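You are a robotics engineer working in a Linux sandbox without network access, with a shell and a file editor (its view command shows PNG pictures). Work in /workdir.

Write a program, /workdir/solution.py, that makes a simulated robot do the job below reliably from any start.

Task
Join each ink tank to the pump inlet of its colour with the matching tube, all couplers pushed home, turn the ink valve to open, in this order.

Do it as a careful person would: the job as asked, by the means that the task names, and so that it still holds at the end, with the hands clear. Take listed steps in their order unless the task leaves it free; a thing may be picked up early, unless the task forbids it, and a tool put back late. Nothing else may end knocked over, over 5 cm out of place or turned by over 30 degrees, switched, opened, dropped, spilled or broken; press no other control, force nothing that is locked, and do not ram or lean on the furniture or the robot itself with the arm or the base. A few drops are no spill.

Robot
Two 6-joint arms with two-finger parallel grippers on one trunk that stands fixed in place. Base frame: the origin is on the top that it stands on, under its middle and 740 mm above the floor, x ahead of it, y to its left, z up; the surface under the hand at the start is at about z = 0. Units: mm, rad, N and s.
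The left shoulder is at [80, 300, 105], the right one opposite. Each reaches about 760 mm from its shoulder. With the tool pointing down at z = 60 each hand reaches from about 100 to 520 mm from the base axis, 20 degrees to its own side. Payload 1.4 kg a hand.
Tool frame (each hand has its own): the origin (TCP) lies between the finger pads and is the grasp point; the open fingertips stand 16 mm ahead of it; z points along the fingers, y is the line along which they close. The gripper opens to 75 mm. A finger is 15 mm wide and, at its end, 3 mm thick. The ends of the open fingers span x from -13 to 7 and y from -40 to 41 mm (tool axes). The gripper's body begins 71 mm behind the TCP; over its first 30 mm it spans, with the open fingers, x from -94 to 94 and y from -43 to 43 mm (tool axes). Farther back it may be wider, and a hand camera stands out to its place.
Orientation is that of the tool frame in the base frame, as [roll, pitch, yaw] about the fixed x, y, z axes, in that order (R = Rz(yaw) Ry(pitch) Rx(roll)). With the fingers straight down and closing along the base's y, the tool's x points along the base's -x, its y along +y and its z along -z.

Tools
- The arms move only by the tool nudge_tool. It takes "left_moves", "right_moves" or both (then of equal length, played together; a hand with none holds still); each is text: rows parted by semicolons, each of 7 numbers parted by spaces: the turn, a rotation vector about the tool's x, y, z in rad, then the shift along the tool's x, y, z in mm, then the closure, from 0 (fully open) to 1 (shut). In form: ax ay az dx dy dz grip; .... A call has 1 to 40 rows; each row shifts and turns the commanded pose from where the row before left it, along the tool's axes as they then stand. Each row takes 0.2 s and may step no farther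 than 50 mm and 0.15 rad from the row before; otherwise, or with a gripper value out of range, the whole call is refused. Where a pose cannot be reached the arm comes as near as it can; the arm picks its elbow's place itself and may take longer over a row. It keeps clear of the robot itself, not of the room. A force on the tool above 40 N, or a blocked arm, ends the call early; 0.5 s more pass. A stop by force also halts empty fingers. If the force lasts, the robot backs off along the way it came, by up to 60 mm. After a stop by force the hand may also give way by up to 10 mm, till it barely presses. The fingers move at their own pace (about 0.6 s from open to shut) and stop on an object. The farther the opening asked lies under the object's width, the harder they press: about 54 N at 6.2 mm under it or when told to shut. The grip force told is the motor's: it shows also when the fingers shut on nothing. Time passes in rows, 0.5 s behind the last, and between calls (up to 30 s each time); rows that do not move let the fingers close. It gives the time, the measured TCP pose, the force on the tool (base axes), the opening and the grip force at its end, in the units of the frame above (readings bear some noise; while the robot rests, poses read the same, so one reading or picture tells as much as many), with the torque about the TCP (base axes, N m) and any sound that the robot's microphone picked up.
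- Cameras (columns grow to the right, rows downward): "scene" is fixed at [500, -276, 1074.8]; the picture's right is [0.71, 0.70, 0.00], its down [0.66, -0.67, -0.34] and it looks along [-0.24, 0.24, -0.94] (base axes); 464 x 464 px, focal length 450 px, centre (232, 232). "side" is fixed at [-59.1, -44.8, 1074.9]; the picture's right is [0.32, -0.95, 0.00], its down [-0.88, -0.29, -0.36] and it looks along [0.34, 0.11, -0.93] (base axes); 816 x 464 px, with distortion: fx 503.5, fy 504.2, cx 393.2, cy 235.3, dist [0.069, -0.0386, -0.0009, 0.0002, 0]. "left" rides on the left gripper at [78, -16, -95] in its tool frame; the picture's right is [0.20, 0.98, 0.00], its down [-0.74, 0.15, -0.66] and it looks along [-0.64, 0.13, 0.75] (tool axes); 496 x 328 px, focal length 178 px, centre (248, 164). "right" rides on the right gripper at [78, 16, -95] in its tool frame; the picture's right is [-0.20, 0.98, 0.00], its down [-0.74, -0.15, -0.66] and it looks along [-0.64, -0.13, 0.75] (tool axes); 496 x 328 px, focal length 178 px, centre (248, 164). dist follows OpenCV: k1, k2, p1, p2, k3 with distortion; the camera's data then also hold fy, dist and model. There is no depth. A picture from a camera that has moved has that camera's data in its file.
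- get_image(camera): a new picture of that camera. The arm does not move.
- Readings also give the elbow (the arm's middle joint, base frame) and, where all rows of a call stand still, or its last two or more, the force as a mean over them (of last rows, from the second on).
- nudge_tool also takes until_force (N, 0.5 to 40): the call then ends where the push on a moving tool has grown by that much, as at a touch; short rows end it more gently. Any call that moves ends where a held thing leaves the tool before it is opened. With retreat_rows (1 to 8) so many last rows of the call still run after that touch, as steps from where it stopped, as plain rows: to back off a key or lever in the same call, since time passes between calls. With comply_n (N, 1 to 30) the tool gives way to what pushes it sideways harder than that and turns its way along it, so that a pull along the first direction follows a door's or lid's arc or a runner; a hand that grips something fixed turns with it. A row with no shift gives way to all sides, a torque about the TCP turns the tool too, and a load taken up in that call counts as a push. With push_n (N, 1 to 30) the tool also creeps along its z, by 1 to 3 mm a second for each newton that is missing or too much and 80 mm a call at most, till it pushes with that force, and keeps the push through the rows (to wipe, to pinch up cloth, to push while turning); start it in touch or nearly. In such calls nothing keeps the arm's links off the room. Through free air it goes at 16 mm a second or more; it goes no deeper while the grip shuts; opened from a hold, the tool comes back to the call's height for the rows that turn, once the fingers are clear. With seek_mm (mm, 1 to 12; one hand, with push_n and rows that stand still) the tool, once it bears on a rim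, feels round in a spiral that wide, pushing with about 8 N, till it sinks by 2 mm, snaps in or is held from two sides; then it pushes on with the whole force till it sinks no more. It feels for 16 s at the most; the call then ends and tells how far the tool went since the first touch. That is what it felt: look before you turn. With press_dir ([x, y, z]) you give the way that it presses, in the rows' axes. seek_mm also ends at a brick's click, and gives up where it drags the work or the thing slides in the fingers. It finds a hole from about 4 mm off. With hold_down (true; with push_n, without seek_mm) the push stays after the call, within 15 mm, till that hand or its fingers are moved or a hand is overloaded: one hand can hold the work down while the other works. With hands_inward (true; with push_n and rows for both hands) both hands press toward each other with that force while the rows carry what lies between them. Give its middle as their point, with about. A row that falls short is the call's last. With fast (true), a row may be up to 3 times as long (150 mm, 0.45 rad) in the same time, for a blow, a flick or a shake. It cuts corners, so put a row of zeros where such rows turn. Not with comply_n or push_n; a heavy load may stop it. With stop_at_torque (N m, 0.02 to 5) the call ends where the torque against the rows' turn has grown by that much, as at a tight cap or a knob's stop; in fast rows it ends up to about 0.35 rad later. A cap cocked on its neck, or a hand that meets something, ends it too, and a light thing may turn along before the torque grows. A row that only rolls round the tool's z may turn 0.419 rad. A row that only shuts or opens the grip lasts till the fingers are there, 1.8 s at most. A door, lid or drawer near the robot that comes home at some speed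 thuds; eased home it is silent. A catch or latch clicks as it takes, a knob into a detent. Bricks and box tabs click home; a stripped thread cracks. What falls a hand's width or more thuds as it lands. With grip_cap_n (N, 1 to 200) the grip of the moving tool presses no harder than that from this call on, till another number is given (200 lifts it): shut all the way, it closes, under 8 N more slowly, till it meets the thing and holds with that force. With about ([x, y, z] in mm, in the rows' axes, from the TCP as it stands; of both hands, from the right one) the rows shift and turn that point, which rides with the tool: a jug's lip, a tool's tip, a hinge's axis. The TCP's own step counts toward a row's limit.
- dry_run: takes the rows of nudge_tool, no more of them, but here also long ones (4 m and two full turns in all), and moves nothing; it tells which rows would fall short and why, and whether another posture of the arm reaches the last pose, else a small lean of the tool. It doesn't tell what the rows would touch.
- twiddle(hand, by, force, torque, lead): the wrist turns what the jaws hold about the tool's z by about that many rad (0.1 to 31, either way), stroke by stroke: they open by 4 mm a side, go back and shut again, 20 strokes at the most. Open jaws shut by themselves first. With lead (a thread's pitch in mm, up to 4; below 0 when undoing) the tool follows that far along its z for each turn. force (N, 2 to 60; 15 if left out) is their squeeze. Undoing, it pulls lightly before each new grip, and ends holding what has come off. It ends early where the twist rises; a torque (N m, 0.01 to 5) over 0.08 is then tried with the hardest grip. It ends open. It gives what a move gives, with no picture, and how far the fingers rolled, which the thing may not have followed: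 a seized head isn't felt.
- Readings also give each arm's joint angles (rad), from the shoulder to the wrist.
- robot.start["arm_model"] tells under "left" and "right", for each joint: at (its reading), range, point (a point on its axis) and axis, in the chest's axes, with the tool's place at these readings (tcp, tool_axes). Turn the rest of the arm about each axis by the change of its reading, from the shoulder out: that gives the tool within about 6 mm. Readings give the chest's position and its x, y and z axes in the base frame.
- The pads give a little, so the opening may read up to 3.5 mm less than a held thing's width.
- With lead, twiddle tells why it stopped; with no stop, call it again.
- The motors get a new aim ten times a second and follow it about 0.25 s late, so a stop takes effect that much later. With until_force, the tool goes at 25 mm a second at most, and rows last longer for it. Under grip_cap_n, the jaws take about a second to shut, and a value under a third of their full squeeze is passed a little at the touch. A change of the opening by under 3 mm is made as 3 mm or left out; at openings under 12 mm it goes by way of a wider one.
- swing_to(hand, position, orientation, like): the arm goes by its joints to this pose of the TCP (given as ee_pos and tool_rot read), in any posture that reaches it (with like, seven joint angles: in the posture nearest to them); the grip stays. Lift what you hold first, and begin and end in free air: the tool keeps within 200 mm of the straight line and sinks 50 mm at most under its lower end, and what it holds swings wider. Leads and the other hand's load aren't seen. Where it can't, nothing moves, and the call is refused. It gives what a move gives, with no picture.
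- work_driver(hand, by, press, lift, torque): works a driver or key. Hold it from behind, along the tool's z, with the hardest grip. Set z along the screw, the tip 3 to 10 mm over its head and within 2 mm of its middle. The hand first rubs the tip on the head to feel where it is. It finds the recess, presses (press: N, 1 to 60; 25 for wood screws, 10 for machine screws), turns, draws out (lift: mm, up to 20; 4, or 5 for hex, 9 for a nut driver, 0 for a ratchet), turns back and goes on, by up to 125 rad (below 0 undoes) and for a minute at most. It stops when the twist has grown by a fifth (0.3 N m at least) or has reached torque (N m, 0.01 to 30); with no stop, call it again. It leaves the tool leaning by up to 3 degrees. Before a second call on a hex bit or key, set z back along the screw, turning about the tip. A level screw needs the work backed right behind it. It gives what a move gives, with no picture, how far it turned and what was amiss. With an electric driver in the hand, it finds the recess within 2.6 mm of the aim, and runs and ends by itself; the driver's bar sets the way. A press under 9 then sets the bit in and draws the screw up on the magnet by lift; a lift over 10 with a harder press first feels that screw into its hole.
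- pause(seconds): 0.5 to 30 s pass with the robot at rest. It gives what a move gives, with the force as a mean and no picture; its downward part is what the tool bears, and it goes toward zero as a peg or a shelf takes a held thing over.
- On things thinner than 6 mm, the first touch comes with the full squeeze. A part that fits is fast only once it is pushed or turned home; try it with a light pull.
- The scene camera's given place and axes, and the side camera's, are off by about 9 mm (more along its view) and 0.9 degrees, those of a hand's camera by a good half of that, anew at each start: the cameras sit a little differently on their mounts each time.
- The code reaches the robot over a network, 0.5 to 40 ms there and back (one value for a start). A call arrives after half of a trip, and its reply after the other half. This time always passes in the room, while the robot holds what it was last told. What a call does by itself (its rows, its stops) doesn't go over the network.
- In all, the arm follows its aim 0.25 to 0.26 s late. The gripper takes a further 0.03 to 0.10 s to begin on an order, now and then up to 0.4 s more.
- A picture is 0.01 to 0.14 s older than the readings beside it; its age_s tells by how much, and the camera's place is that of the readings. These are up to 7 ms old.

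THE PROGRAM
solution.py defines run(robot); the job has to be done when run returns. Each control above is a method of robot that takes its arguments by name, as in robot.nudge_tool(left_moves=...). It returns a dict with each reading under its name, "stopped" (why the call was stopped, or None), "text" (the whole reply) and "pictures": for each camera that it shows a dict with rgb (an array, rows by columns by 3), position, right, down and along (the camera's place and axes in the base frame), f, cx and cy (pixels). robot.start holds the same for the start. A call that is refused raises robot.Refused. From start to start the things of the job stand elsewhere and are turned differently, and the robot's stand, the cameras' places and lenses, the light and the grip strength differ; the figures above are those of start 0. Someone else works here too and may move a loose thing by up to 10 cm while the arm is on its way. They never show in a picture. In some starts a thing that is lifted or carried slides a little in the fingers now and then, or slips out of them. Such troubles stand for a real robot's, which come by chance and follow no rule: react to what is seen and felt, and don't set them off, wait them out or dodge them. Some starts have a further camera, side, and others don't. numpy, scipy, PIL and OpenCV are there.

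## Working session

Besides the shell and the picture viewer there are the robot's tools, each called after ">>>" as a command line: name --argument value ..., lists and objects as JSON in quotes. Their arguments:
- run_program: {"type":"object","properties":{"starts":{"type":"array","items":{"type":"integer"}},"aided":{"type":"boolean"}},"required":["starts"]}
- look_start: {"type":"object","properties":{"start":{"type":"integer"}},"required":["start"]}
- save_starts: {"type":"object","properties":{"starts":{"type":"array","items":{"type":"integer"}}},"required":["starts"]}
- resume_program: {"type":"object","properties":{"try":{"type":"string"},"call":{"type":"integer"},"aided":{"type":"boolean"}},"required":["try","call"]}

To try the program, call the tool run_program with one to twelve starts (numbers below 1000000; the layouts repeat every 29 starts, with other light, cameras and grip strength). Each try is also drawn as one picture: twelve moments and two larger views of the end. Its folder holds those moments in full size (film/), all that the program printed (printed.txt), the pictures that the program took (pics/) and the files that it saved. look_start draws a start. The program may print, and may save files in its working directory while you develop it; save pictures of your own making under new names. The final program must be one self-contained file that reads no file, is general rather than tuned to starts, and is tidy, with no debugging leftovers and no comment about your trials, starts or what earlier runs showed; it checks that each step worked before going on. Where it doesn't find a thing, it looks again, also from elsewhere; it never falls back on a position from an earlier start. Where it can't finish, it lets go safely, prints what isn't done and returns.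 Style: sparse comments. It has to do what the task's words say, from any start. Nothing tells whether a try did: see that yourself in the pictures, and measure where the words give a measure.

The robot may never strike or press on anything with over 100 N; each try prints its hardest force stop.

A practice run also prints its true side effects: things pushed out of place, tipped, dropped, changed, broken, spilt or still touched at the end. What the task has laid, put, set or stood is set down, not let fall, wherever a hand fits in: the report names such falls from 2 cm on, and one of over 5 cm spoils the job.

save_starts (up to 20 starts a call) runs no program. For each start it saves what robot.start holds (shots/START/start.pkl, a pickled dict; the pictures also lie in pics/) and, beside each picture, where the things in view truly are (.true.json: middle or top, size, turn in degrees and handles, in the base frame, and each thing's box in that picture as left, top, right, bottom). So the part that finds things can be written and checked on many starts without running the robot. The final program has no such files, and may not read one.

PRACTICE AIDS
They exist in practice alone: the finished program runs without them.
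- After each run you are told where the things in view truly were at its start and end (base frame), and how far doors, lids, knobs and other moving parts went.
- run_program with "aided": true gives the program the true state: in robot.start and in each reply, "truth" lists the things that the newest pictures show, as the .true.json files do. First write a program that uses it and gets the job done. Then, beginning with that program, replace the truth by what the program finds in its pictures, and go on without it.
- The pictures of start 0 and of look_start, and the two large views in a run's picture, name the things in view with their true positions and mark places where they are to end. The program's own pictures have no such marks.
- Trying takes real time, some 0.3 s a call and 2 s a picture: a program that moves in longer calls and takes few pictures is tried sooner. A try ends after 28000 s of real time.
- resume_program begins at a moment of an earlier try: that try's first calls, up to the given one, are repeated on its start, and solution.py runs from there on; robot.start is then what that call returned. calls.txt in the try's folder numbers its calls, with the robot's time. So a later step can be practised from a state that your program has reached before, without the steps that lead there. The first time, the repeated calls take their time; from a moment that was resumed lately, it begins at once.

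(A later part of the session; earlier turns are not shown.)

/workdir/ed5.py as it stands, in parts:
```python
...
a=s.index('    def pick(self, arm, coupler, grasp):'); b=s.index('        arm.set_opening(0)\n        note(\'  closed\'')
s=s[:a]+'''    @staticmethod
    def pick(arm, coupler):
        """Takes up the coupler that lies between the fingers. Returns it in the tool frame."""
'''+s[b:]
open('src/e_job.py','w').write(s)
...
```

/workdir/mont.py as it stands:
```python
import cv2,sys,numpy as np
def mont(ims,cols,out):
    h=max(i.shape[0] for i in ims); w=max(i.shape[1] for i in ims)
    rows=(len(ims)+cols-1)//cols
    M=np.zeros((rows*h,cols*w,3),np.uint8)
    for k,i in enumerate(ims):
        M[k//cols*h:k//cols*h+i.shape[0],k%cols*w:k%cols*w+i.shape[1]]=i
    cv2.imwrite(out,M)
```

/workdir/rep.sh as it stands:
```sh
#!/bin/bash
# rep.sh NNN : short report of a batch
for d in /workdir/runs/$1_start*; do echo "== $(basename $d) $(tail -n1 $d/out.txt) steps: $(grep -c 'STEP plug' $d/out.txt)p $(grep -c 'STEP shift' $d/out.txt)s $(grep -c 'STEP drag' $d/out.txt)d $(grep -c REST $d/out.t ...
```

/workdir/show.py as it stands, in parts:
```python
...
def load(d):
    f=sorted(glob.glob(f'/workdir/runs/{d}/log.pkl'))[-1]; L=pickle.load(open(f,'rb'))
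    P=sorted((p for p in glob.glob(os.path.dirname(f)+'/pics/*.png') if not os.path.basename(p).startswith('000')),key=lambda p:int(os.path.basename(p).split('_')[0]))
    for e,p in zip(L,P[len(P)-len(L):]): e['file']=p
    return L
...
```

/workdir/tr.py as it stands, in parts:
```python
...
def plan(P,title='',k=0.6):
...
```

>>> resume_program --try "032_start4" --call 1002

```text
start 4: the program ran to its end; ended at 2016 s after 538 calls; force stops 0; side effects: none; picture: runs/033_start4/film.png
truly, at the start (base frame, mm): magenta ink tube middle [208.0, 184.0, 3.0]; magenta coupler middle [303.0, 231.0, 8.0], turned -82.0 degrees; magenta coupler middle [312.0, 168.0, 8.0], turned -82.0 degrees; cyan ink tube middle [198.0, 74.0, 3.0]; cyan coupler middle [302.0, 92.0, 8.0], turned -98.0 degrees; cyan coupler middle [293.0, 29.0, 8.0], turned -98.0 degrees; white ink tube middle [286.0, -64.0, 3.0]; white coupler middle [383.0, -21.0, 8.0], turned -84.0 degrees; white coupler middle [390.0, -85.0, 8.0], turned -84.0 degrees; black ink tube middle [275.0, -174.0, 4.0]; black coupler middle [375.0, -140.0, 8.0], turned -89.0 degrees; black coupler middle [376.0, -204.0, 7.0], turned -89.0 degrees; yellow ink tube middle [207.0, -211.0, 3.0]; yellow coupler middle [302.0, -165.0, 8.0], turned -82.0 degrees; yellow coupler middle [311.0, -229.0, 8.0], turned -82.0 degrees; green ink tube middle [242.0, -407.0, 3.0]
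truly, at the end (base frame, mm): magenta ink tube middle [331.0, -14.0, 26.0]; magenta coupler middle [422.0, 70.0, 45.0], turned -90.0 degrees; magenta coupler middle [422.0, -90.0, 45.0], turned -90.0 degrees; cyan ink tube middle [346.0, 70.0, 25.0]; cyan coupler middle [422.0, 190.0, 45.0], turned -89.0 degrees; cyan coupler middle [422.0, -50.0, 45.0], turned -91.0 degrees; white ink tube middle [326.0, -230.0, 23.0]; white coupler middle [422.0, -170.0, 45.0], turned -90.0 degrees; white coupler middle [422.0, -290.0, 45.0], turned -90.0 degrees; black ink tube middle [328.0, 55.0, 25.0]; black coupler middle [422.0, 130.0, 45.0], turned -90.0 degrees; black coupler middle [422.0, -10.0, 45.0], turned -90.0 degrees; yellow ink tube middle [361.0, -268.0, 29.0]; yellow coupler middle [422.0, -130.0, 45.0], turned -90.0 degrees; yellow coupler middle [422.0, -409.0, 45.0], turned -93.0 degrees; green ink tube middle [328.0, -278.0, 23.0]
Trying again: the hand would touch a tank.
```

>>> run_program --starts '[14,15,16,17]'

```text
start 14: the program ran to its end; ended at 1252 s after 973 calls; force stops 0; side effects: none; picture: runs/034_start14/film.png
truly, at the start (base frame, mm): magenta ink tube middle [224.0, 298.0, 3.0]; magenta coupler middle [324.0, 333.0, 8.0], turned -89.0 degrees; magenta coupler middle [325.0, 269.0, 8.0], turned -89.0 degrees; cyan ink tube middle [189.0, 177.0, 3.0]; cyan coupler middle [294.0, 190.0, 8.0], turned -100.0 degrees; cyan coupler middle [283.0, 127.0, 8.0], turned -100.0 degrees; white ink tube middle [281.0, 137.0, 3.0]; white coupler middle [381.0, 102.0, 8.0], turned -127.0 degrees; white coupler middle [343.0, 51.0, 8.0], turned -127.0 degrees; black ink tube middle [234.0, -12.0, 4.0]; black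 coupler middle [340.0, -5.0, 8.0], turned -104.0 degrees; black coupler middle [324.0, -69.0, 8.0], turned -104.0 degrees; yellow ink tube middle [307.0, -83.0, 3.0]; yellow coupler middle [411.0, -104.0, 8.0], turned -119.0 degrees; yellow coupler middle [379.0, -160.0, 8.0], turned -119.0 degrees; green ink tube middle [241.0, -337.0, 3.0]
truly, at the end (base frame, mm): magenta ink tube middle [331.0, 88.0, 23.0]; magenta coupler middle [422.0, 170.0, 45.0], turned -89.0 degrees; magenta coupler middle [422.0, 10.0, 45.0], turned -90.0 degrees; cyan ink tube middle [345.0, 169.0, 27.0]; cyan coupler middle [422.0, 290.0, 44.0], turned -90.0 degrees; cyan coupler middle [422.0, 50.0, 45.0], turned -91.0 degrees; white ink tube middle [327.0, -125.0, 24.0]; white coupler middle [422.0, -70.0, 45.0], turned -90.0 degrees; white coupler middle [422.0, -190.0, 45.0], turned -91.0 degrees; black ink tube middle [328.0, 162.0, 25.0]; black coupler middle [422.0, 230.0, 45.0], turned -90.0 degrees; black coupler middle [422.0, 90.0, 45.0], turned -90.0 degrees; yellow ink tube middle [358.0, -169.0, 35.0]; yellow coupler middle [422.0, -30.0, 45.0], turned -90.0 degrees; yellow coupler middle [422.0, -309.0, 45.0], turned -93.0 degrees; green ink tube middle [329.0, -179.0, 22.0]

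start 15: the program ran to its end; ended at 2913 s after 2227 calls; force stops 0; side effects: ink cyan tube b is still touched; picture: runs/034_start15/film.png
truly, at the start (base frame, mm): magenta ink tube middle [293.0, 326.0, 3.0]; magenta coupler middle [392.0, 363.0, 8.0], turned -87.0 degrees; magenta coupler middle [395.0, 299.0, 8.0], turned -87.0 degrees; cyan ink tube middle [271.0, 154.0, 4.0]; cyan coupler middle [356.0, 224.0, 7.0], turned -66.0 degrees; cyan coupler middle [371.0, 166.0, 7.0], turned -66.0 degrees; white ink tube middle [274.0, 72.0, 5.0]; white coupler middle [378.0, 72.0, 7.0], turned -104.0 degrees; white coupler middle [362.0, 12.0, 7.0], turned -110.0 degrees; black ink tube middle [258.0, -70.0, 3.0]; black coupler middle [364.0, -59.0, 8.0], turned -101.0 degrees; black coupler middle [351.0, -121.0, 8.0], turned -101.0 degrees; yellow ink tube middle [222.0, -193.0, 3.0]; yellow coupler middle [324.0, -165.0, 8.0], turned -92.0 degrees; yellow coupler middle [322.0, -229.0, 8.0], turned -92.0 degrees; green ink tube middle [208.0, -350.0, 3.0]
truly, at the end (base frame, mm): magenta ink tube middle [330.0, 88.0, 23.0]; magenta coupler middle [422.0, 170.0, 45.0], turned -90.0 degrees; magenta coupler middle [422.0, 10.0, 45.0], turned -90.0 degrees; cyan ink tube middle [263.0, 276.0, 8.0]; cyan coupler middle [334.0, 256.0, 9.0], turned -155.0 degrees; cyan coupler middle [280.0, 228.0, 11.0], turned -104.0 degrees; white ink tube middle [342.0, -90.0, 22.0]; white coupler middle [422.0, -70.0, 45.0], turned -90.0 degrees; white coupler middle [418.0, -190.0, 44.0], turned -90.0 degrees; black ink tube middle [328.0, 162.0, 24.0]; black coupler middle [422.0, 230.0, 45.0], turned -90.0 degrees; black coupler middle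 [422.0, 90.0, 45.0], turned -90.0 degrees; yellow ink tube middle [362.0, -170.0, 30.0]; yellow coupler middle [422.0, -30.0, 45.0], turned -90.0 degrees; yellow coupler middle [422.0, -310.0, 45.0], turned -91.0 degrees; green ink tube middle [328.0, -177.0, 28.0]
Trying again: the yellow coupler does not go in.
Trying again: the hand would touch a tank.
Trying again: the left hand does not hold the coupler.
Trying again: the cyan coupler does not go in.
Trying again: the cyan coupler does not go in.
Trying again: the cyan tube is not where it was seen.
Trying again: the left arm was stopped: stopped in row 13 (left hand): the held thing left the tool; the commanded pose is now the measured one.
Trying again: the cyan tube is not where it was seen.
Trying again: the cyan coupler has turned in the fingers.

start 16: the program ran to its end; ended at 895 s after 691 calls; force stops 0; side effects: none; picture: runs/034_start16/film.png
truly, at the start (base frame, mm): magenta ink tube middle [142.0, 104.0, 3.0]; magenta coupler middle [239.0, 146.0, 8.0], turned -84.0 degrees; magenta coupler middle [246.0, 83.0, 8.0], turned -84.0 degrees; cyan ink tube middle [161.0, -50.0, 3.0]; cyan coupler middle [245.0, 14.0, 8.0], turned -70.0 degrees; cyan coupler middle [267.0, -46.0, 8.0], turned -70.0 degrees; white ink tube middle [294.0, -17.0, 5.0]; white coupler middle [402.0, 13.0, 8.0], turned -115.0 degrees; white coupler middle [374.0, -45.0, 7.0], turned -115.0 degrees; black ink tube middle [225.0, -155.0, 3.0]; black coupler middle [331.0, -149.0, 8.0], turned -104.0 degrees; black coupler middle [315.0, -211.0, 8.0], turned -104.0 degrees; yellow ink tube middle [264.0, -287.0, 3.0]; yellow coupler middle [369.0, -270.0, 8.0], turned -98.0 degrees; yellow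 coupler middle [359.0, -333.0, 8.0], turned -98.0 degrees; green ink tube middle [273.0, -420.0, 3.0]
truly, at the end (base frame, mm): magenta ink tube middle [331.0, -12.0, 23.0]; magenta coupler middle [422.0, 70.0, 45.0], turned -89.0 degrees; magenta coupler middle [422.0, -90.0, 45.0], turned -90.0 degrees; cyan ink tube middle [346.0, 71.0, 27.0]; cyan coupler middle [422.0, 190.0, 45.0], turned -90.0 degrees; cyan coupler middle [422.0, -50.0, 45.0], turned -91.0 degrees; white ink tube middle [330.0, -250.0, 26.0]; white coupler middle [422.0, -170.0, 45.0], turned -90.0 degrees; white coupler middle [422.0, -290.0, 45.0], turned -91.0 degrees; black ink tube middle [328.0, 62.0, 24.0]; black coupler middle [422.0, 130.0, 45.0], turned -90.0 degrees; black coupler middle [422.0, -10.0, 45.0], turned -91.0 degrees; yellow ink tube middle [362.0, -270.0, 31.0]; yellow coupler middle [422.0, -130.0, 45.0], turned -90.0 degrees; yellow coupler middle [422.0, -410.0, 45.0], turned -90.0 degrees; green ink tube middle [328.0, -280.0, 24.0]

start 17: the program ran to its end; ended at 921 s after 730 calls; force stops 0; side effects: none; picture: runs/034_start17/film.png
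truly, at the start (base frame, mm): magenta ink tube middle [213.0, 335.0, 3.0]; magenta coupler middle [317.0, 317.0, 8.0], turned -117.0 degrees; magenta coupler middle [288.0, 261.0, 8.0], turned -117.0 degrees; cyan ink tube middle [243.0, 163.0, 3.0]; cyan coupler middle [339.0, 207.0, 8.0], turned -83.0 degrees; cyan coupler middle [346.0, 143.0, 8.0], turned -83.0 degrees; white ink tube middle [245.0, 12.0, 3.0]; white coupler middle [339.0, 60.0, 8.0], turned -81.0 degrees; white coupler middle [349.0, -4.0, 8.0], turned -81.0 degrees; black ink tube middle [220.0, -85.0, 3.0]; black coupler middle [322.0, -56.0, 8.0], turned -92.0 degrees; black coupler middle [320.0, -120.0, 8.0], turned -92.0 degrees; yellow ink tube middle [291.0, -170.0, 3.0]; yellow coupler middle [394.0, -148.0, 8.0], turned -96.0 degrees; yellow coupler middle [388.0, -212.0, 8.0], turned -96.0 degrees; green ink tube middle [189.0, -281.0, 3.0]
truly, at the end (base frame, mm): magenta ink tube middle [330.0, 89.0, 23.0]; magenta coupler middle [422.0, 170.0, 44.0], turned -91.0 degrees; magenta coupler middle [422.0, 10.0, 45.0], turned -91.0 degrees; cyan ink tube middle [347.0, 169.0, 25.0]; cyan coupler middle [422.0, 290.0, 45.0], turned -90.0 degrees; cyan coupler middle [422.0, 50.0, 45.0], turned -91.0 degrees; white ink tube middle [326.0, -130.0, 26.0]; white coupler middle [422.0, -70.0, 45.0], turned -90.0 degrees; white coupler middle [422.0, -190.0, 45.0], turned -90.0 degrees; black ink tube middle [328.0, 162.0, 24.0]; black coupler middle [422.0, 230.0, 45.0], turned -90.0 degrees; black coupler middle [422.0, 90.0, 45.0], turned -91.0 degrees; yellow ink tube middle [361.0, -169.0, 32.0]; yellow coupler middle [422.0, -30.0, 45.0], turned -89.0 degrees; yellow coupler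 middle [422.0, -310.0, 45.0], turned -91.0 degrees; green ink tube middle [328.0, -178.0, 24.0]
```

```bash
cd /workdir; ls -d runs/03[3-9]*; ./rep.sh 033; ./rep.sh 034
```

```text
runs/033_start4
runs/034_start14
runs/034_start15
runs/034_start16
runs/034_start17
== 033_start4 [1540] END 852 cpu 58 MB 319 steps: 4p 0s 4d 0r touches 6
[1358] TROUBLE the hand would touch a tank
-1.0 -1.0 -0.75 -1.5 -1.25 -1.0 -1.0 -0.25 -0.5 0.25 -0.75 -1.75* 
== 034_start14 [973] END 1673 cpu 92 MB 254 steps: 12p 0s 5d 4r touches 26
8.0* -1.25 -1.0 -1.0 0.0 -1.0 -1.25 -1.25 -0.75 0.0 -1.5* -1.0* 6.0* -1.0 -1.0 -1.25 -0.5 -1.25 -1.0 -1.0 -1.0 -0.25 -1.5* -0.25* -0.25* -2.0* -1.0 -0.75 -0.25 -1.25 -1.0 -1.0 -1.0 0.25 -1.75* -1.0 L-89 L-180 
== 034_start15 [2229] END 4201 cpu 242 MB 332 steps: 22p 4s 11d 7r touches 49
[191] TROUBLE the yellow coupler does not go in
[810] TROUBLE the hand would touch a tank
[1614] TROUBLE the left hand does not hold the coupler
[1708] TROUBLE the cyan coupler does not go in
[1874] TROUBLE the cyan coupler does not go in
[1970] TROUBLE the cyan tube is not where it was seen
[2000]    STOP stopped in row 13 (left hand): the held thing left the tool; the commanded pose is now the measured one False [-132
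[2002] TROUBLE the left arm was stopped: stopped in row 13 (left hand): the held thing left the tool; the commanded pose is now th
[2062] TROUBLE the cyan tube is not where it was seen
[2198] TROUBLE the cyan coupler has turned in the fingers
[2229] FAILED cap

== 034_start16 [691] END 1174 cpu 71 MB 243 steps: 12p 0s 3d 1r touches 20
-1.0 -1.25 -1.5 -1.5 -1.25 -1.0 -0.5 -0.5* -1.0 -0.5* -1.0 -2.0* L-89 L-180 
== 034_start17 [730] END 1192 cpu 72 MB 241 steps: 12p 0s 2d 2r touches 21
-1.25 -1.0 -0.25 -1.5 -1.0 -1.0 -1.5* -1.75 -1.0 0.25 -0.5 -1.25 L-89 L-180 
```

```bash
cd /workdir && cp -r src src_v8; grep "STEP\|TROUBLE\|LOST" runs/034_start15/out.txt | sed 's/ pit [-0-9.]* q [0-9.]*//g' | cut -c1-170; python3 - <<'EOF'
from tr import *
L=pickle.load(open('runs/034_start15/log.pkl','rb'))
ims=[plan(p,str(e['n']),0.45) for e in L for p in e.get('plans',[]) if p['step']]
print(len(ims)); mont(ims,4,'v/a.png')
EOF
```

```text
[48] STEP drag left black [-246.6  -47.7    3. ] yaw -108 to False [0.6 0. ] black [-320.    72.3    3. ] yaw -134 None t 42.7
[81] STEP plug right yellow [-114.2 -218.8    7.5] yaw -3 to -300.0 [0.7 0. ] yellow [-111.4 -154.8    7.5] yaw 53 None t 107.8
[118] STEP plug right yellow [-107.1 -156.3    7.5] yaw 47 to -20.0 [0.6 0. ] yellow [ -75.  -220.     7.5] yaw -41 None t 151.4
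[191] TROUBLE the yellow coupler does not go in
[200] STEP plug right yellow [-103.1 -158.     7.5] yaw 16 to -20.0 [0.6 0. ] yellow [ -75.  -220.     7.5] yaw -41 None t 246.6
[244] STEP plug right white [-73.7  21.6   7.7] yaw -21 to -180.0 [0.7 0. ] white [-75.   20.    7.5] yaw 41 None t 285.6
[282] STEP plug right white [-55.8  46.5   7.5] yaw 39 to -60.0 [0.6 0. ] white [ -75.  -180.     7.5] yaw -39 None t 347.2
[327] STEP drag left magenta [-210.2  331.4    3. ] yaw 92 to False [0.1 0. ] magenta [-240.   451.4    3. ] yaw 56 None t 401.4
[360] STEP drag left cyan [-109.8   37.7    3. ] yaw -77 to False [0.1 0. ] cyan [-180.   -42.3    3. ] yaw -126 None t 436.8
[394] STEP plug left magenta [-120.6  335.     7.6] yaw -31 to 20.0 [0.6 0. ] magenta [-84.7 220.    7.5] yaw 44 None t 488.8
[425] STEP plug left magenta [-151.1  202.3    7.5] yaw 74 to 180.0 [0.5 0. ] magenta [-75.   20.    7.5] yaw -40 REST magenta [-85.  180.    7.5] yaw 23 t 540.8
[477] STEP plug right green [-142.1 -278.1    7.6] yaw 19 to -100.0 [0.5 0. ] green [-122.  -300.     7.5] yaw -55 REST green [-125.  -250.     7.5] yaw 0 t 606.8
[515] STEP plug right green [-138.2 -277.9    7.5] yaw -67 to -240.0 [0.7 0. ] green [ -75.  -100.     7.5] yaw 39 None t 651.8
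[559] STEP shift left cyan [-178.1   28.     8. ] yaw 100 to False [-0.2  3.1] cyan [-145.   202.6    7.5] yaw 22 None t 707.5
[601] STEP drag left cyan [-133.9   22.2    3. ] yaw 69 to False [0.1 3.1] cyan [-180.   -37.8    3. ] yaw 56 None t 755.7
[635] STEP plug left cyan [-150.9   -4.5    8.1] yaw 52 to 60.0 [0.1 0. ] cyan [-181.   180.     7.5] yaw 78 REST cyan [-105.     0.     7.5] yaw 0 t 806.9
[745] STEP drag left cyan [-142.3   31.8    3. ] yaw 102 to False [0.1 3.1] cyan [-180.   -88.2    3. ] yaw 73 None t 946.2
[767] STEP shift left cyan [-183.6   -3.6    8. ] yaw 146 to False [0.1 3.1] cyan [-105.   240.     7.5] yaw 50 None t 983.9
[788] STEP plug left cyan [-99.1 215.9   8.6] yaw 92 to 300.0 [0.1 0. ] cyan [-75.  100.    7.5] yaw -41 REST cyan [-85.  240.    7.5] yaw 23 t 1028.3
[810] TROUBLE the hand would touch a tank
[833] STEP plug left cyan [-111.8  244.9    8.1] yaw 12 to 300.0 [0.7 0. ] cyan [-75.  100.    7.5] yaw -41 None t 1081.8
[897] LOST 0
[962] STEP unplug left cyan [-14.   60.   44.8] yaw 0 to 60.0 [0.8 0. ] cyan [-160.   270.     7.5] yaw 34 None t 1240.7
[1001] LOST 7
[1003] STEP drag left white [-143.8   31.2    3. ] yaw 71 to False [0.1 3.1] white [-140.   -68.8    3. ] yaw 72 None t 1292.4
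[1024] STEP plug right white [-127.1  -28.6    7.8] yaw 79 to -60.0 [0.6 0. ] white [ -75.  -180.     7.5] yaw -39 None t 1347.4
[1067] STEP plug left cyan [-133.3  234.     7.4] yaw -40 to 60.0 [0.6 0. ] cyan [-75.  254.3   7.5] yaw 41 None t 1401.3
[1182] STEP unplug left cyan [-14.   60.   44.8] yaw 0 to 60.0 [0.8 0. ] cyan [-160.   270.     7.5] yaw 34 None t 1542.2
[1216] STEP plug left cyan [-148.8  242.1    7.7] yaw -49 to 60.0 [0.6 0. ] cyan [-177.9  260.     7.5] yaw 76 None t 1578.7
[1338] STEP unplug left cyan [-14.   60.   44.8] yaw 0 to 60.0 [0.8 0. ] cyan [-160.   270.     7.5] yaw 34 None t 1741.1
[1372] STEP plug left cyan [-157.7  240.4    7.9] yaw -50 to 60.0 [0.6 0. ] cyan [-189.9  260.     7.5] yaw 82 None t 1777.6
[1495] STEP unplug left cyan [-14.   60.   44.8] yaw 0 to 60.0 [0.8 0. ] cyan [-160.   270.     7.5] yaw 34 None t 1950.9
[1530] STEP plug left black [-210.8  -66.     7.6] yaw -82 to 240.0 [0.7 0. ] black [-195.    40.     7.5] yaw -84 None t 1987.9
[1561] STEP plug left black [-211.    43.6    7.5] yaw -101 to 100.0 [0.7 0. ] black [-75.  240.    7.5] yaw 39 None t 2042.6
[1606] STEP plug left cyan [-165.   251.     7.8] yaw -29 to 60.0 [0.1 0. ] cyan [-195.   260.     7.5] yaw 84 REST cyan [-205.   210.     7.5] yaw 0 t 2089.4
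[1614] TROUBLE the left hand does not hold the coupler
[1637] STEP plug left cyan [-138.   253.8    8.1] yaw 2 to 300.0 [0.7 0. ] cyan [-181.9  180.     7.5] yaw -78 None t 2129.3
[1708] TROUBLE the cyan coupler does not go in
[1793] STEP plug left cyan [-140.1  236.8    8.2] yaw -9 to 60.0 [0.5 0. ] cyan [-183.4  243.9    7.5] yaw 75 REST cyan [-205.   120.     7.5] yaw 0 t 2333.8
[1874] TROUBLE the cyan coupler does not go in
[1897] STEP drag left cyan [-97.8 265.    3. ] yaw 31 to False [0.1 0. ] cyan [-140.  365.    3.] yaw 29 None t 2439.5
[1930] STEP shift left cyan [-169.   257.9    8.8] yaw -35 to False [0.1 0. ] cyan [-205.   116.     7.5] yaw -69 None t 2487.1
[1964] STEP pull left cyan [-161.8  133.3   15.5] yaw -95 to 100.0 [0.5 0. ] cyan [-220.   -16.7    7.5] yaw -95 None t 2534.6
[1970] TROUBLE the cyan tube is not where it was seen
[1993] STEP drag left cyan [-82.2 289.8   3. ] yaw 12 to False [0.4 0. ] cyan [-140.   429.8    3. ] yaw 28 None t 2576.5
[2002] TROUBLE the left arm was stopped: stopped in row 13 (left hand): the held thing left the tool; the commanded pose is now the measured one
[2025] STEP drag left cyan [-102.9  312.8    3. ] yaw 23 to False [0.1 0. ] cyan [-140.   372.8    3. ] yaw 24 None t 2622.4
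[2058] STEP drag left cyan [-150.   291.9    3. ] yaw 136 to False [0.1 3.1] cyan [-140.   531.9    3. ] yaw 112 None t 2670.5
[2062] TROUBLE the cyan tube is not where it was seen
[2085] STEP drag left cyan [-102.9  319.8    3. ] yaw 20 to False [0.1 0. ] cyan [-140.   379.8    3. ] yaw 18 None t 2708.6
[2118] STEP pull left cyan [-64.4 313.1   7.6] yaw -15 to 300.0 [0.5 0. ] cyan [-160.   463.1    7.5] yaw -15 None t 2754.0
[2152] STEP plug left cyan [-191.6  421.     7.5] yaw 64 to 60.0 [0.5 0. ] cyan [-165.4  260.     7.5] yaw 70 REST cyan [-165.   240.     7.5] yaw 0 t 2799.3
[2198] TROUBLE the cyan coupler has turned in the fingers
[2221] STEP shift left cyan [-153.3  239.2    7.6] yaw 26 to False [0.5 0. ] cyan [-205.    48.1    7.5] yaw -54 None t 2890.2
43
```

View /workdir/v/a.png

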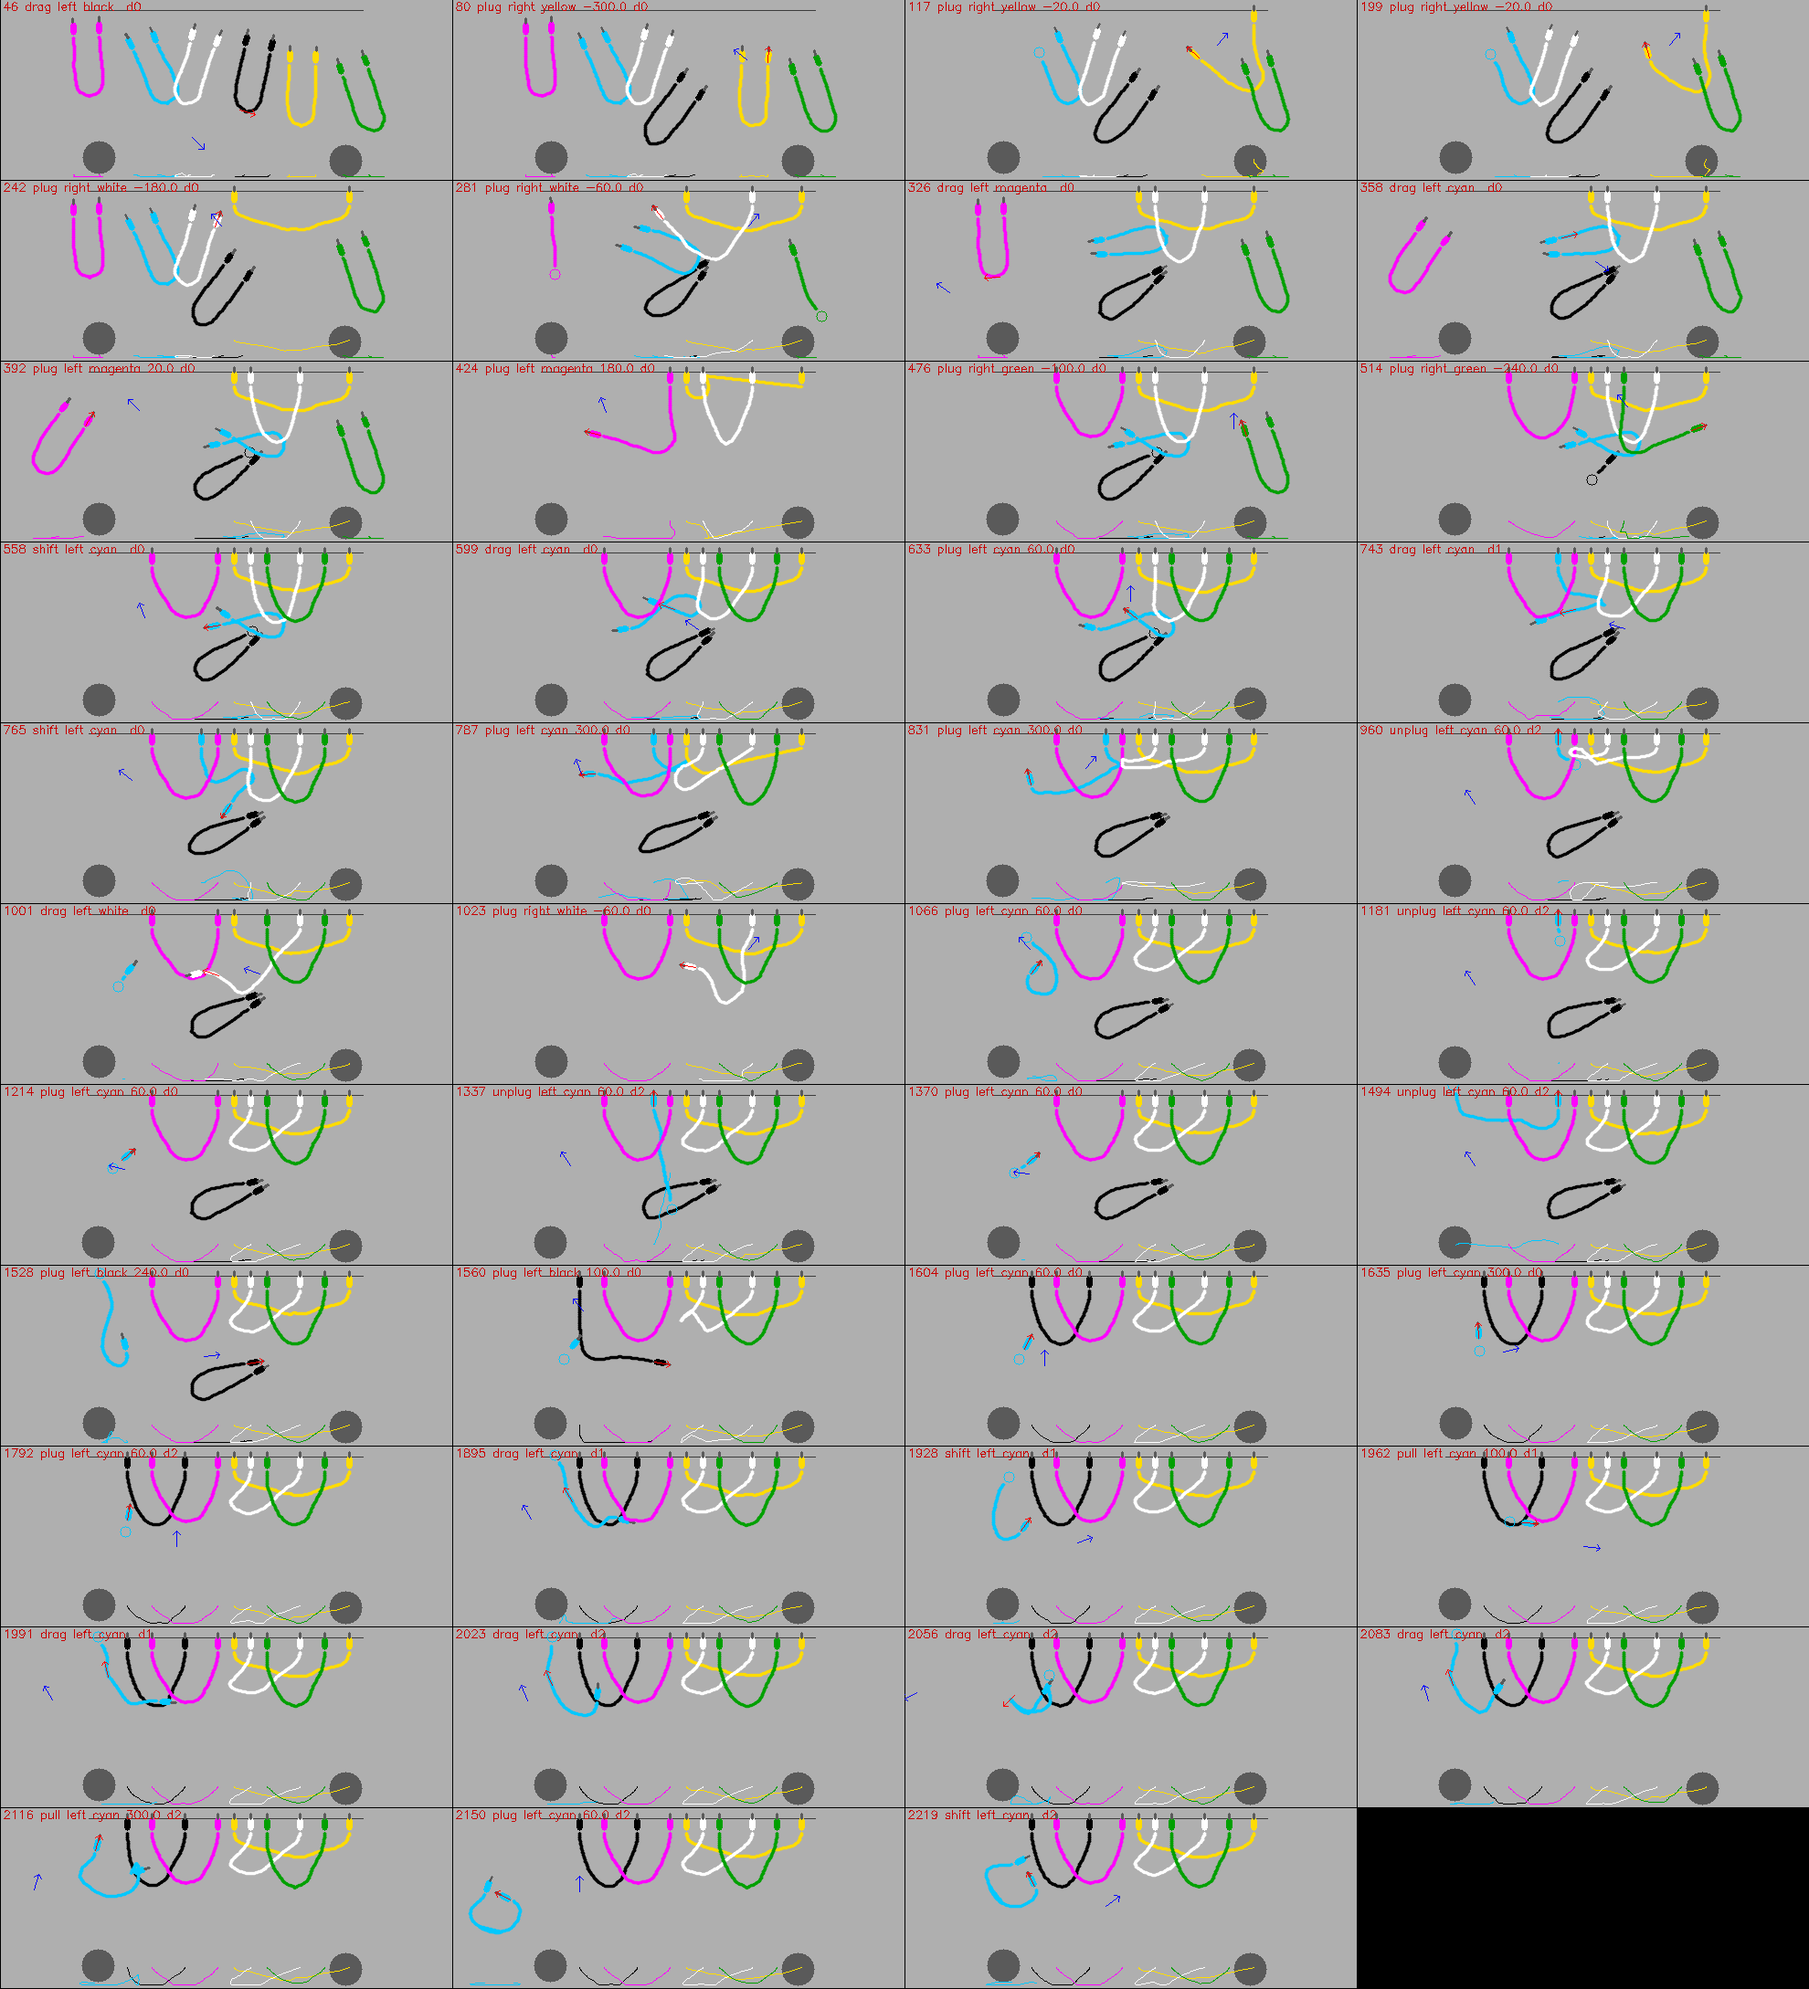

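```bash
cd /workdir && sed -n '/^\[833\]/,/^\[962\]/p' runs/034_start15/out.txt | cut -c1-150; python3 - <<'EOF'
from tr import *
L=load('034_start15')
for a,b in ((26,47),(225,243),(305,327),(860,900),(1150,1182)):
    print([(e['n'],e['arm'][0],[int(v) for v in e['camera'][:3,3]]) for e in L if a<e['n']<=b])
EOF
```

```text
[833] STEP plug left cyan [-111.8  244.9    8.1] yaw 12 pit -1.0 q 3.88 to 300.0 [0.7 0. ] cyan [-75.  100.    7.5] yaw -41 pit 0.0 q 0.00 None t 1081
[835]    refit cyan [-110.2  246.     6.7] yaw 13 pit -2.2 q 0.93
[835]   pre 45 cyan [-112.   245.4    7.8] yaw 13 pit -0.8 q 4.81 [ 0.8  1.1 -0.5]
[837]    refit cyan [-110.   246.     6.7] yaw 14 pit -1.3 q 0.83
[837]   pre 20 cyan [-112.   245.3    7.6] yaw 13 pit -0.7 q 5.63 [1.1 0.8 0.4]
[838]   at [-0.3 -0.   0.7  0.3 -0.3  0.2] [-0.6, -0.2, 1.5]
[839]   closed 13.4 cyan [-5.  -0.7 16. ] yaw 180 pit 42.8 q 5.63
[842]   held cyan [-5. -0. 16.] yaw 180 pit 42.8 q 0.00 -> cyan [-7.4  0.5 18.9] yaw -180 pit 43.0 q 0.82 13.4
[846]    touch [ 0.  -0.5] [-1.4 -1.1] [-0.9 -0.3 -0.5]
[847]     push 5 [ 6.2 -0.2  5.7] [-3.8 -3.3 -0.7  0.  -0.   0.2] 
[848]     push 11 [ 7.6 -0.3  6. ] [-10.4  -3.2  -0.4  -0.1  -0.1   0.2] 
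[849]     seen [ 5.9 -0.   4.8]
[850]     push 0 [1.9 0.  1.4] [-1.5 -2.7 -0.1 -0.  -0.   0.2] 
[853]    touch [ 0.  -0.5] [ 0.7 -0.4] [ 1.1  0.  -1.9]
[854]     push 5 [ 6.1 -0.2  3.2] [-2.6 -1.9  1.6 -0.   0.1  0.1] 
[855]     push 11 [ 7.5 -0.2  3.6] [-9.9 -1.9 -0.2 -0.  -0.   0.1] 
[856]     seen [6.1 0.2 2.2]
[857]     push 0 [ 0.7  0.4 -1.4] [-1.3 -3.9 -0.9  0.  -0.1  0.2] 
[860]    touch [ 0. -1.] [ 0.4 -0.2] [ 1.7  0.1 -1.9]
[861]     push 5 [ 6.8 -0.2  2.3] [-1.1 -3.1 -0.7 -0.   0.   0.2] 
[862]     push 11 [10.4 -0.8  2. ] [-4.2 -2.1 -2.9  0.   0.   0.2] 
[863]     seen [ 9.1 -0.3 -0. ]
[864]     push 16 [13.3 -0.9  1.1] [-11.   -0.9   1.7  -0.    0.    0.1] 
[865]     push 20 [18.8 -0.8  1.3] [-10.5  -1.8   0.1  -0.    0.1   0.1] SNAP
[866]     push 12 [18.8 -0.8  1.1] [-10.   -1.9  -1.   -0.   -0.1   0.2] SNAP
[867]     push 0 [16.5 -0.2 -0.3] [ 1.5 -3.3 -0.8  0.  -0.1  0.2] SNAP
[897] LOST 0
[960]  option black [-199.6  -62.9    7.5] yaw -74 pit -0.0 q 2.73 to 240.0 cost 33 pin 0 []
[960]  option black [-217.1  -73.1    7.5] yaw -55 pit -0.0 q 0.95 to 100.0 cost 222 pin 0 []
[962] STEP unplug left cyan [-14.   60.   44.8] yaw 0 pit 0.0 q 0.00 to 60.0 [0.8 0. ] cyan [-160.   270.     7.5] yaw 34 pit 0.0 q 0.00 None t 1240.7
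[(27, 'l', [-314, 30, 236]), (29, 'l', [-162, 83, 239]), (31, 'l', [-269, 198, 235]), (33, 'l', [-157, 305, 236]), (35, 'l', [-260, 421, 235]), (38, 'r', [-263, -406, 236]), (40, 'r', [-162, -286, 237]), (42, 'r', [-275, -180, 234]), (44, 'r', [-163, -65, 236]), (46, 'r', [-315, -14, 230])]
[(227, 'r', [-270, -185, 234]), (229, 'r', [-161, -285, 233]), (231, 'r', [-263, -403, 233]), (234, 'l', [-260, 419, 235]), (236, 'l', [-162, 296, 236]), (238, 'l', [-270, 198, 236]), (240, 'l', [-162, 79, 239]), (242, 'l', [-314, 28, 235])]
[(307, 'r', [-315, -17, 233]), (309, 'r', [-165, -63, 237]), (311, 'r', [-272, -186, 235]), (313, 'r', [-164, -285, 235]), (315, 'r', [-263, -405, 234]), (318, 'l', [-260, 420, 236]), (320, 'l', [-159, 298, 235]), (322, 'l', [-270, 198, 238]), (324, 'l', [-158, 79, 238]), (326, 'l', [-312, 27, 234])]
[(863, 'l', [-155, 286, 71]), (871, 'l', [-263, 421, 240]), (873, 'l', [-160, 302, 236]), (875, 'l', [-272, 199, 236]), (877, 'l', [-162, 79, 236]), (879, 'l', [-314, 30, 232]), (882, 'r', [-263, -405, 235]), (884, 'r', [-161, -286, 235]), (886, 'r', [-270, -184, 235]), (888, 'r', [-161, -64, 237]), (890, 'r', [-317, -15, 234]), (893, 'l', [-160, 289, 199]), (895, 'l', [-143, 307, 203]), (897, 'l', [-181, 269, 200]), (899, 'l', [-289, 374, 237])]
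[(1152, 'r', [-236, -447, 232]), (1154, 'r', [-154, -329, 217]), (1156, 'r', [-249, -228, 234]), (1158, 'r', [-155, -109, 220]), (1160, 'r', [-288, -57, 232]), (1162, 'r', [-276, 15, 237]), (1164, 'r', [-141, -36, 223]), (1166, 'r', [-232, -157, 231]), (1168, 'r', [-146, -256, 208]), (1170, 'r', [-222, -372, 233]), (1173, 'l', [-219, 390, 238]), (1175, 'l', [-142, 268, 211]), (1177, 'l', [-230, 172, 238]), (1179, 'l', [-131, 50, 232]), (1181, 'l', [-272, 0, 235])]
```

```bash
cd /workdir && python3 show.py 034_start15 "[31,29,322,324,863,873,893,877,1175]" None 1.3
```

```text
Traceback (most recent call last):
  File "/workdir/show.py", line 29, in <module>
    L=load(sys.argv[1]); idx=eval(sys.argv[2]); crop=eval(sys.argv[3]) if len(sys.argv)>3 else None; z=int(sys.argv[4]) if len(sys.argv)>4 else 1
                                                                                                       ~~~^^^^^^^^^^^^^
ValueError: invalid literal for int() with base 10: '1.3'
```

View /workdir/v/a.png

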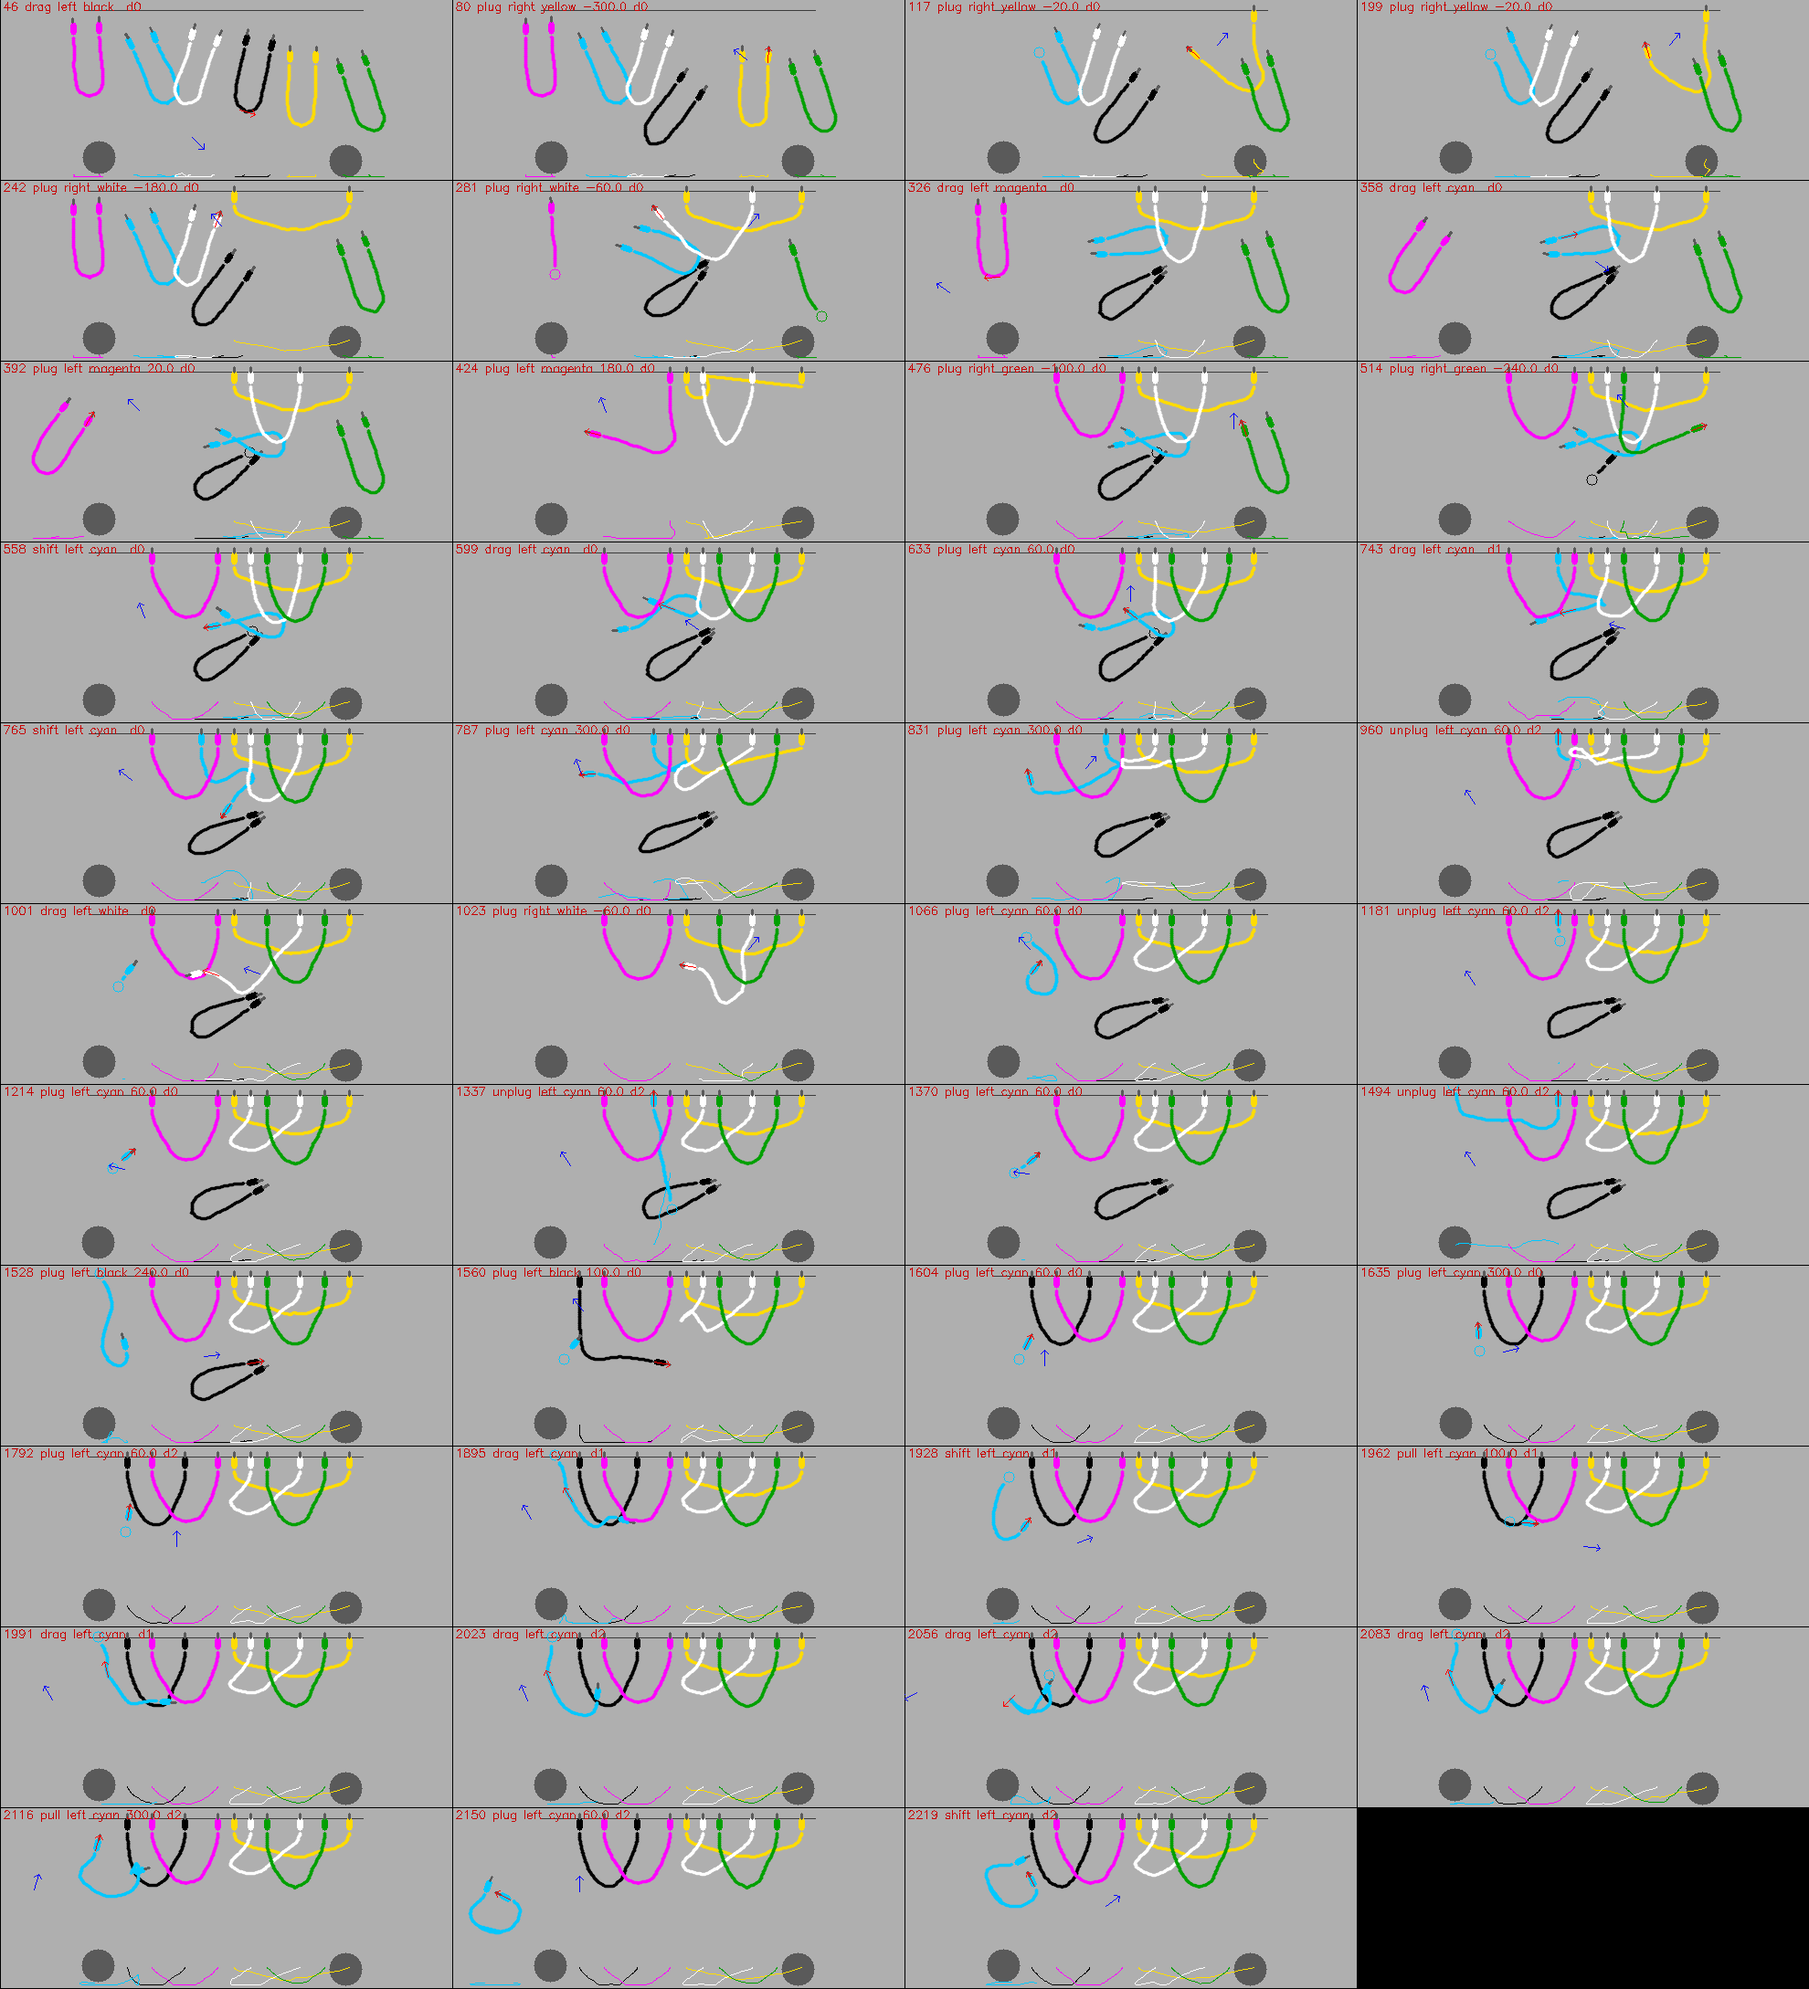

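```bash
cd /workdir && python3 show.py 034_start15 "[31,29,322,324,863,873,893,877,1175]" None 1 && echo ok
```

```text
ok
```

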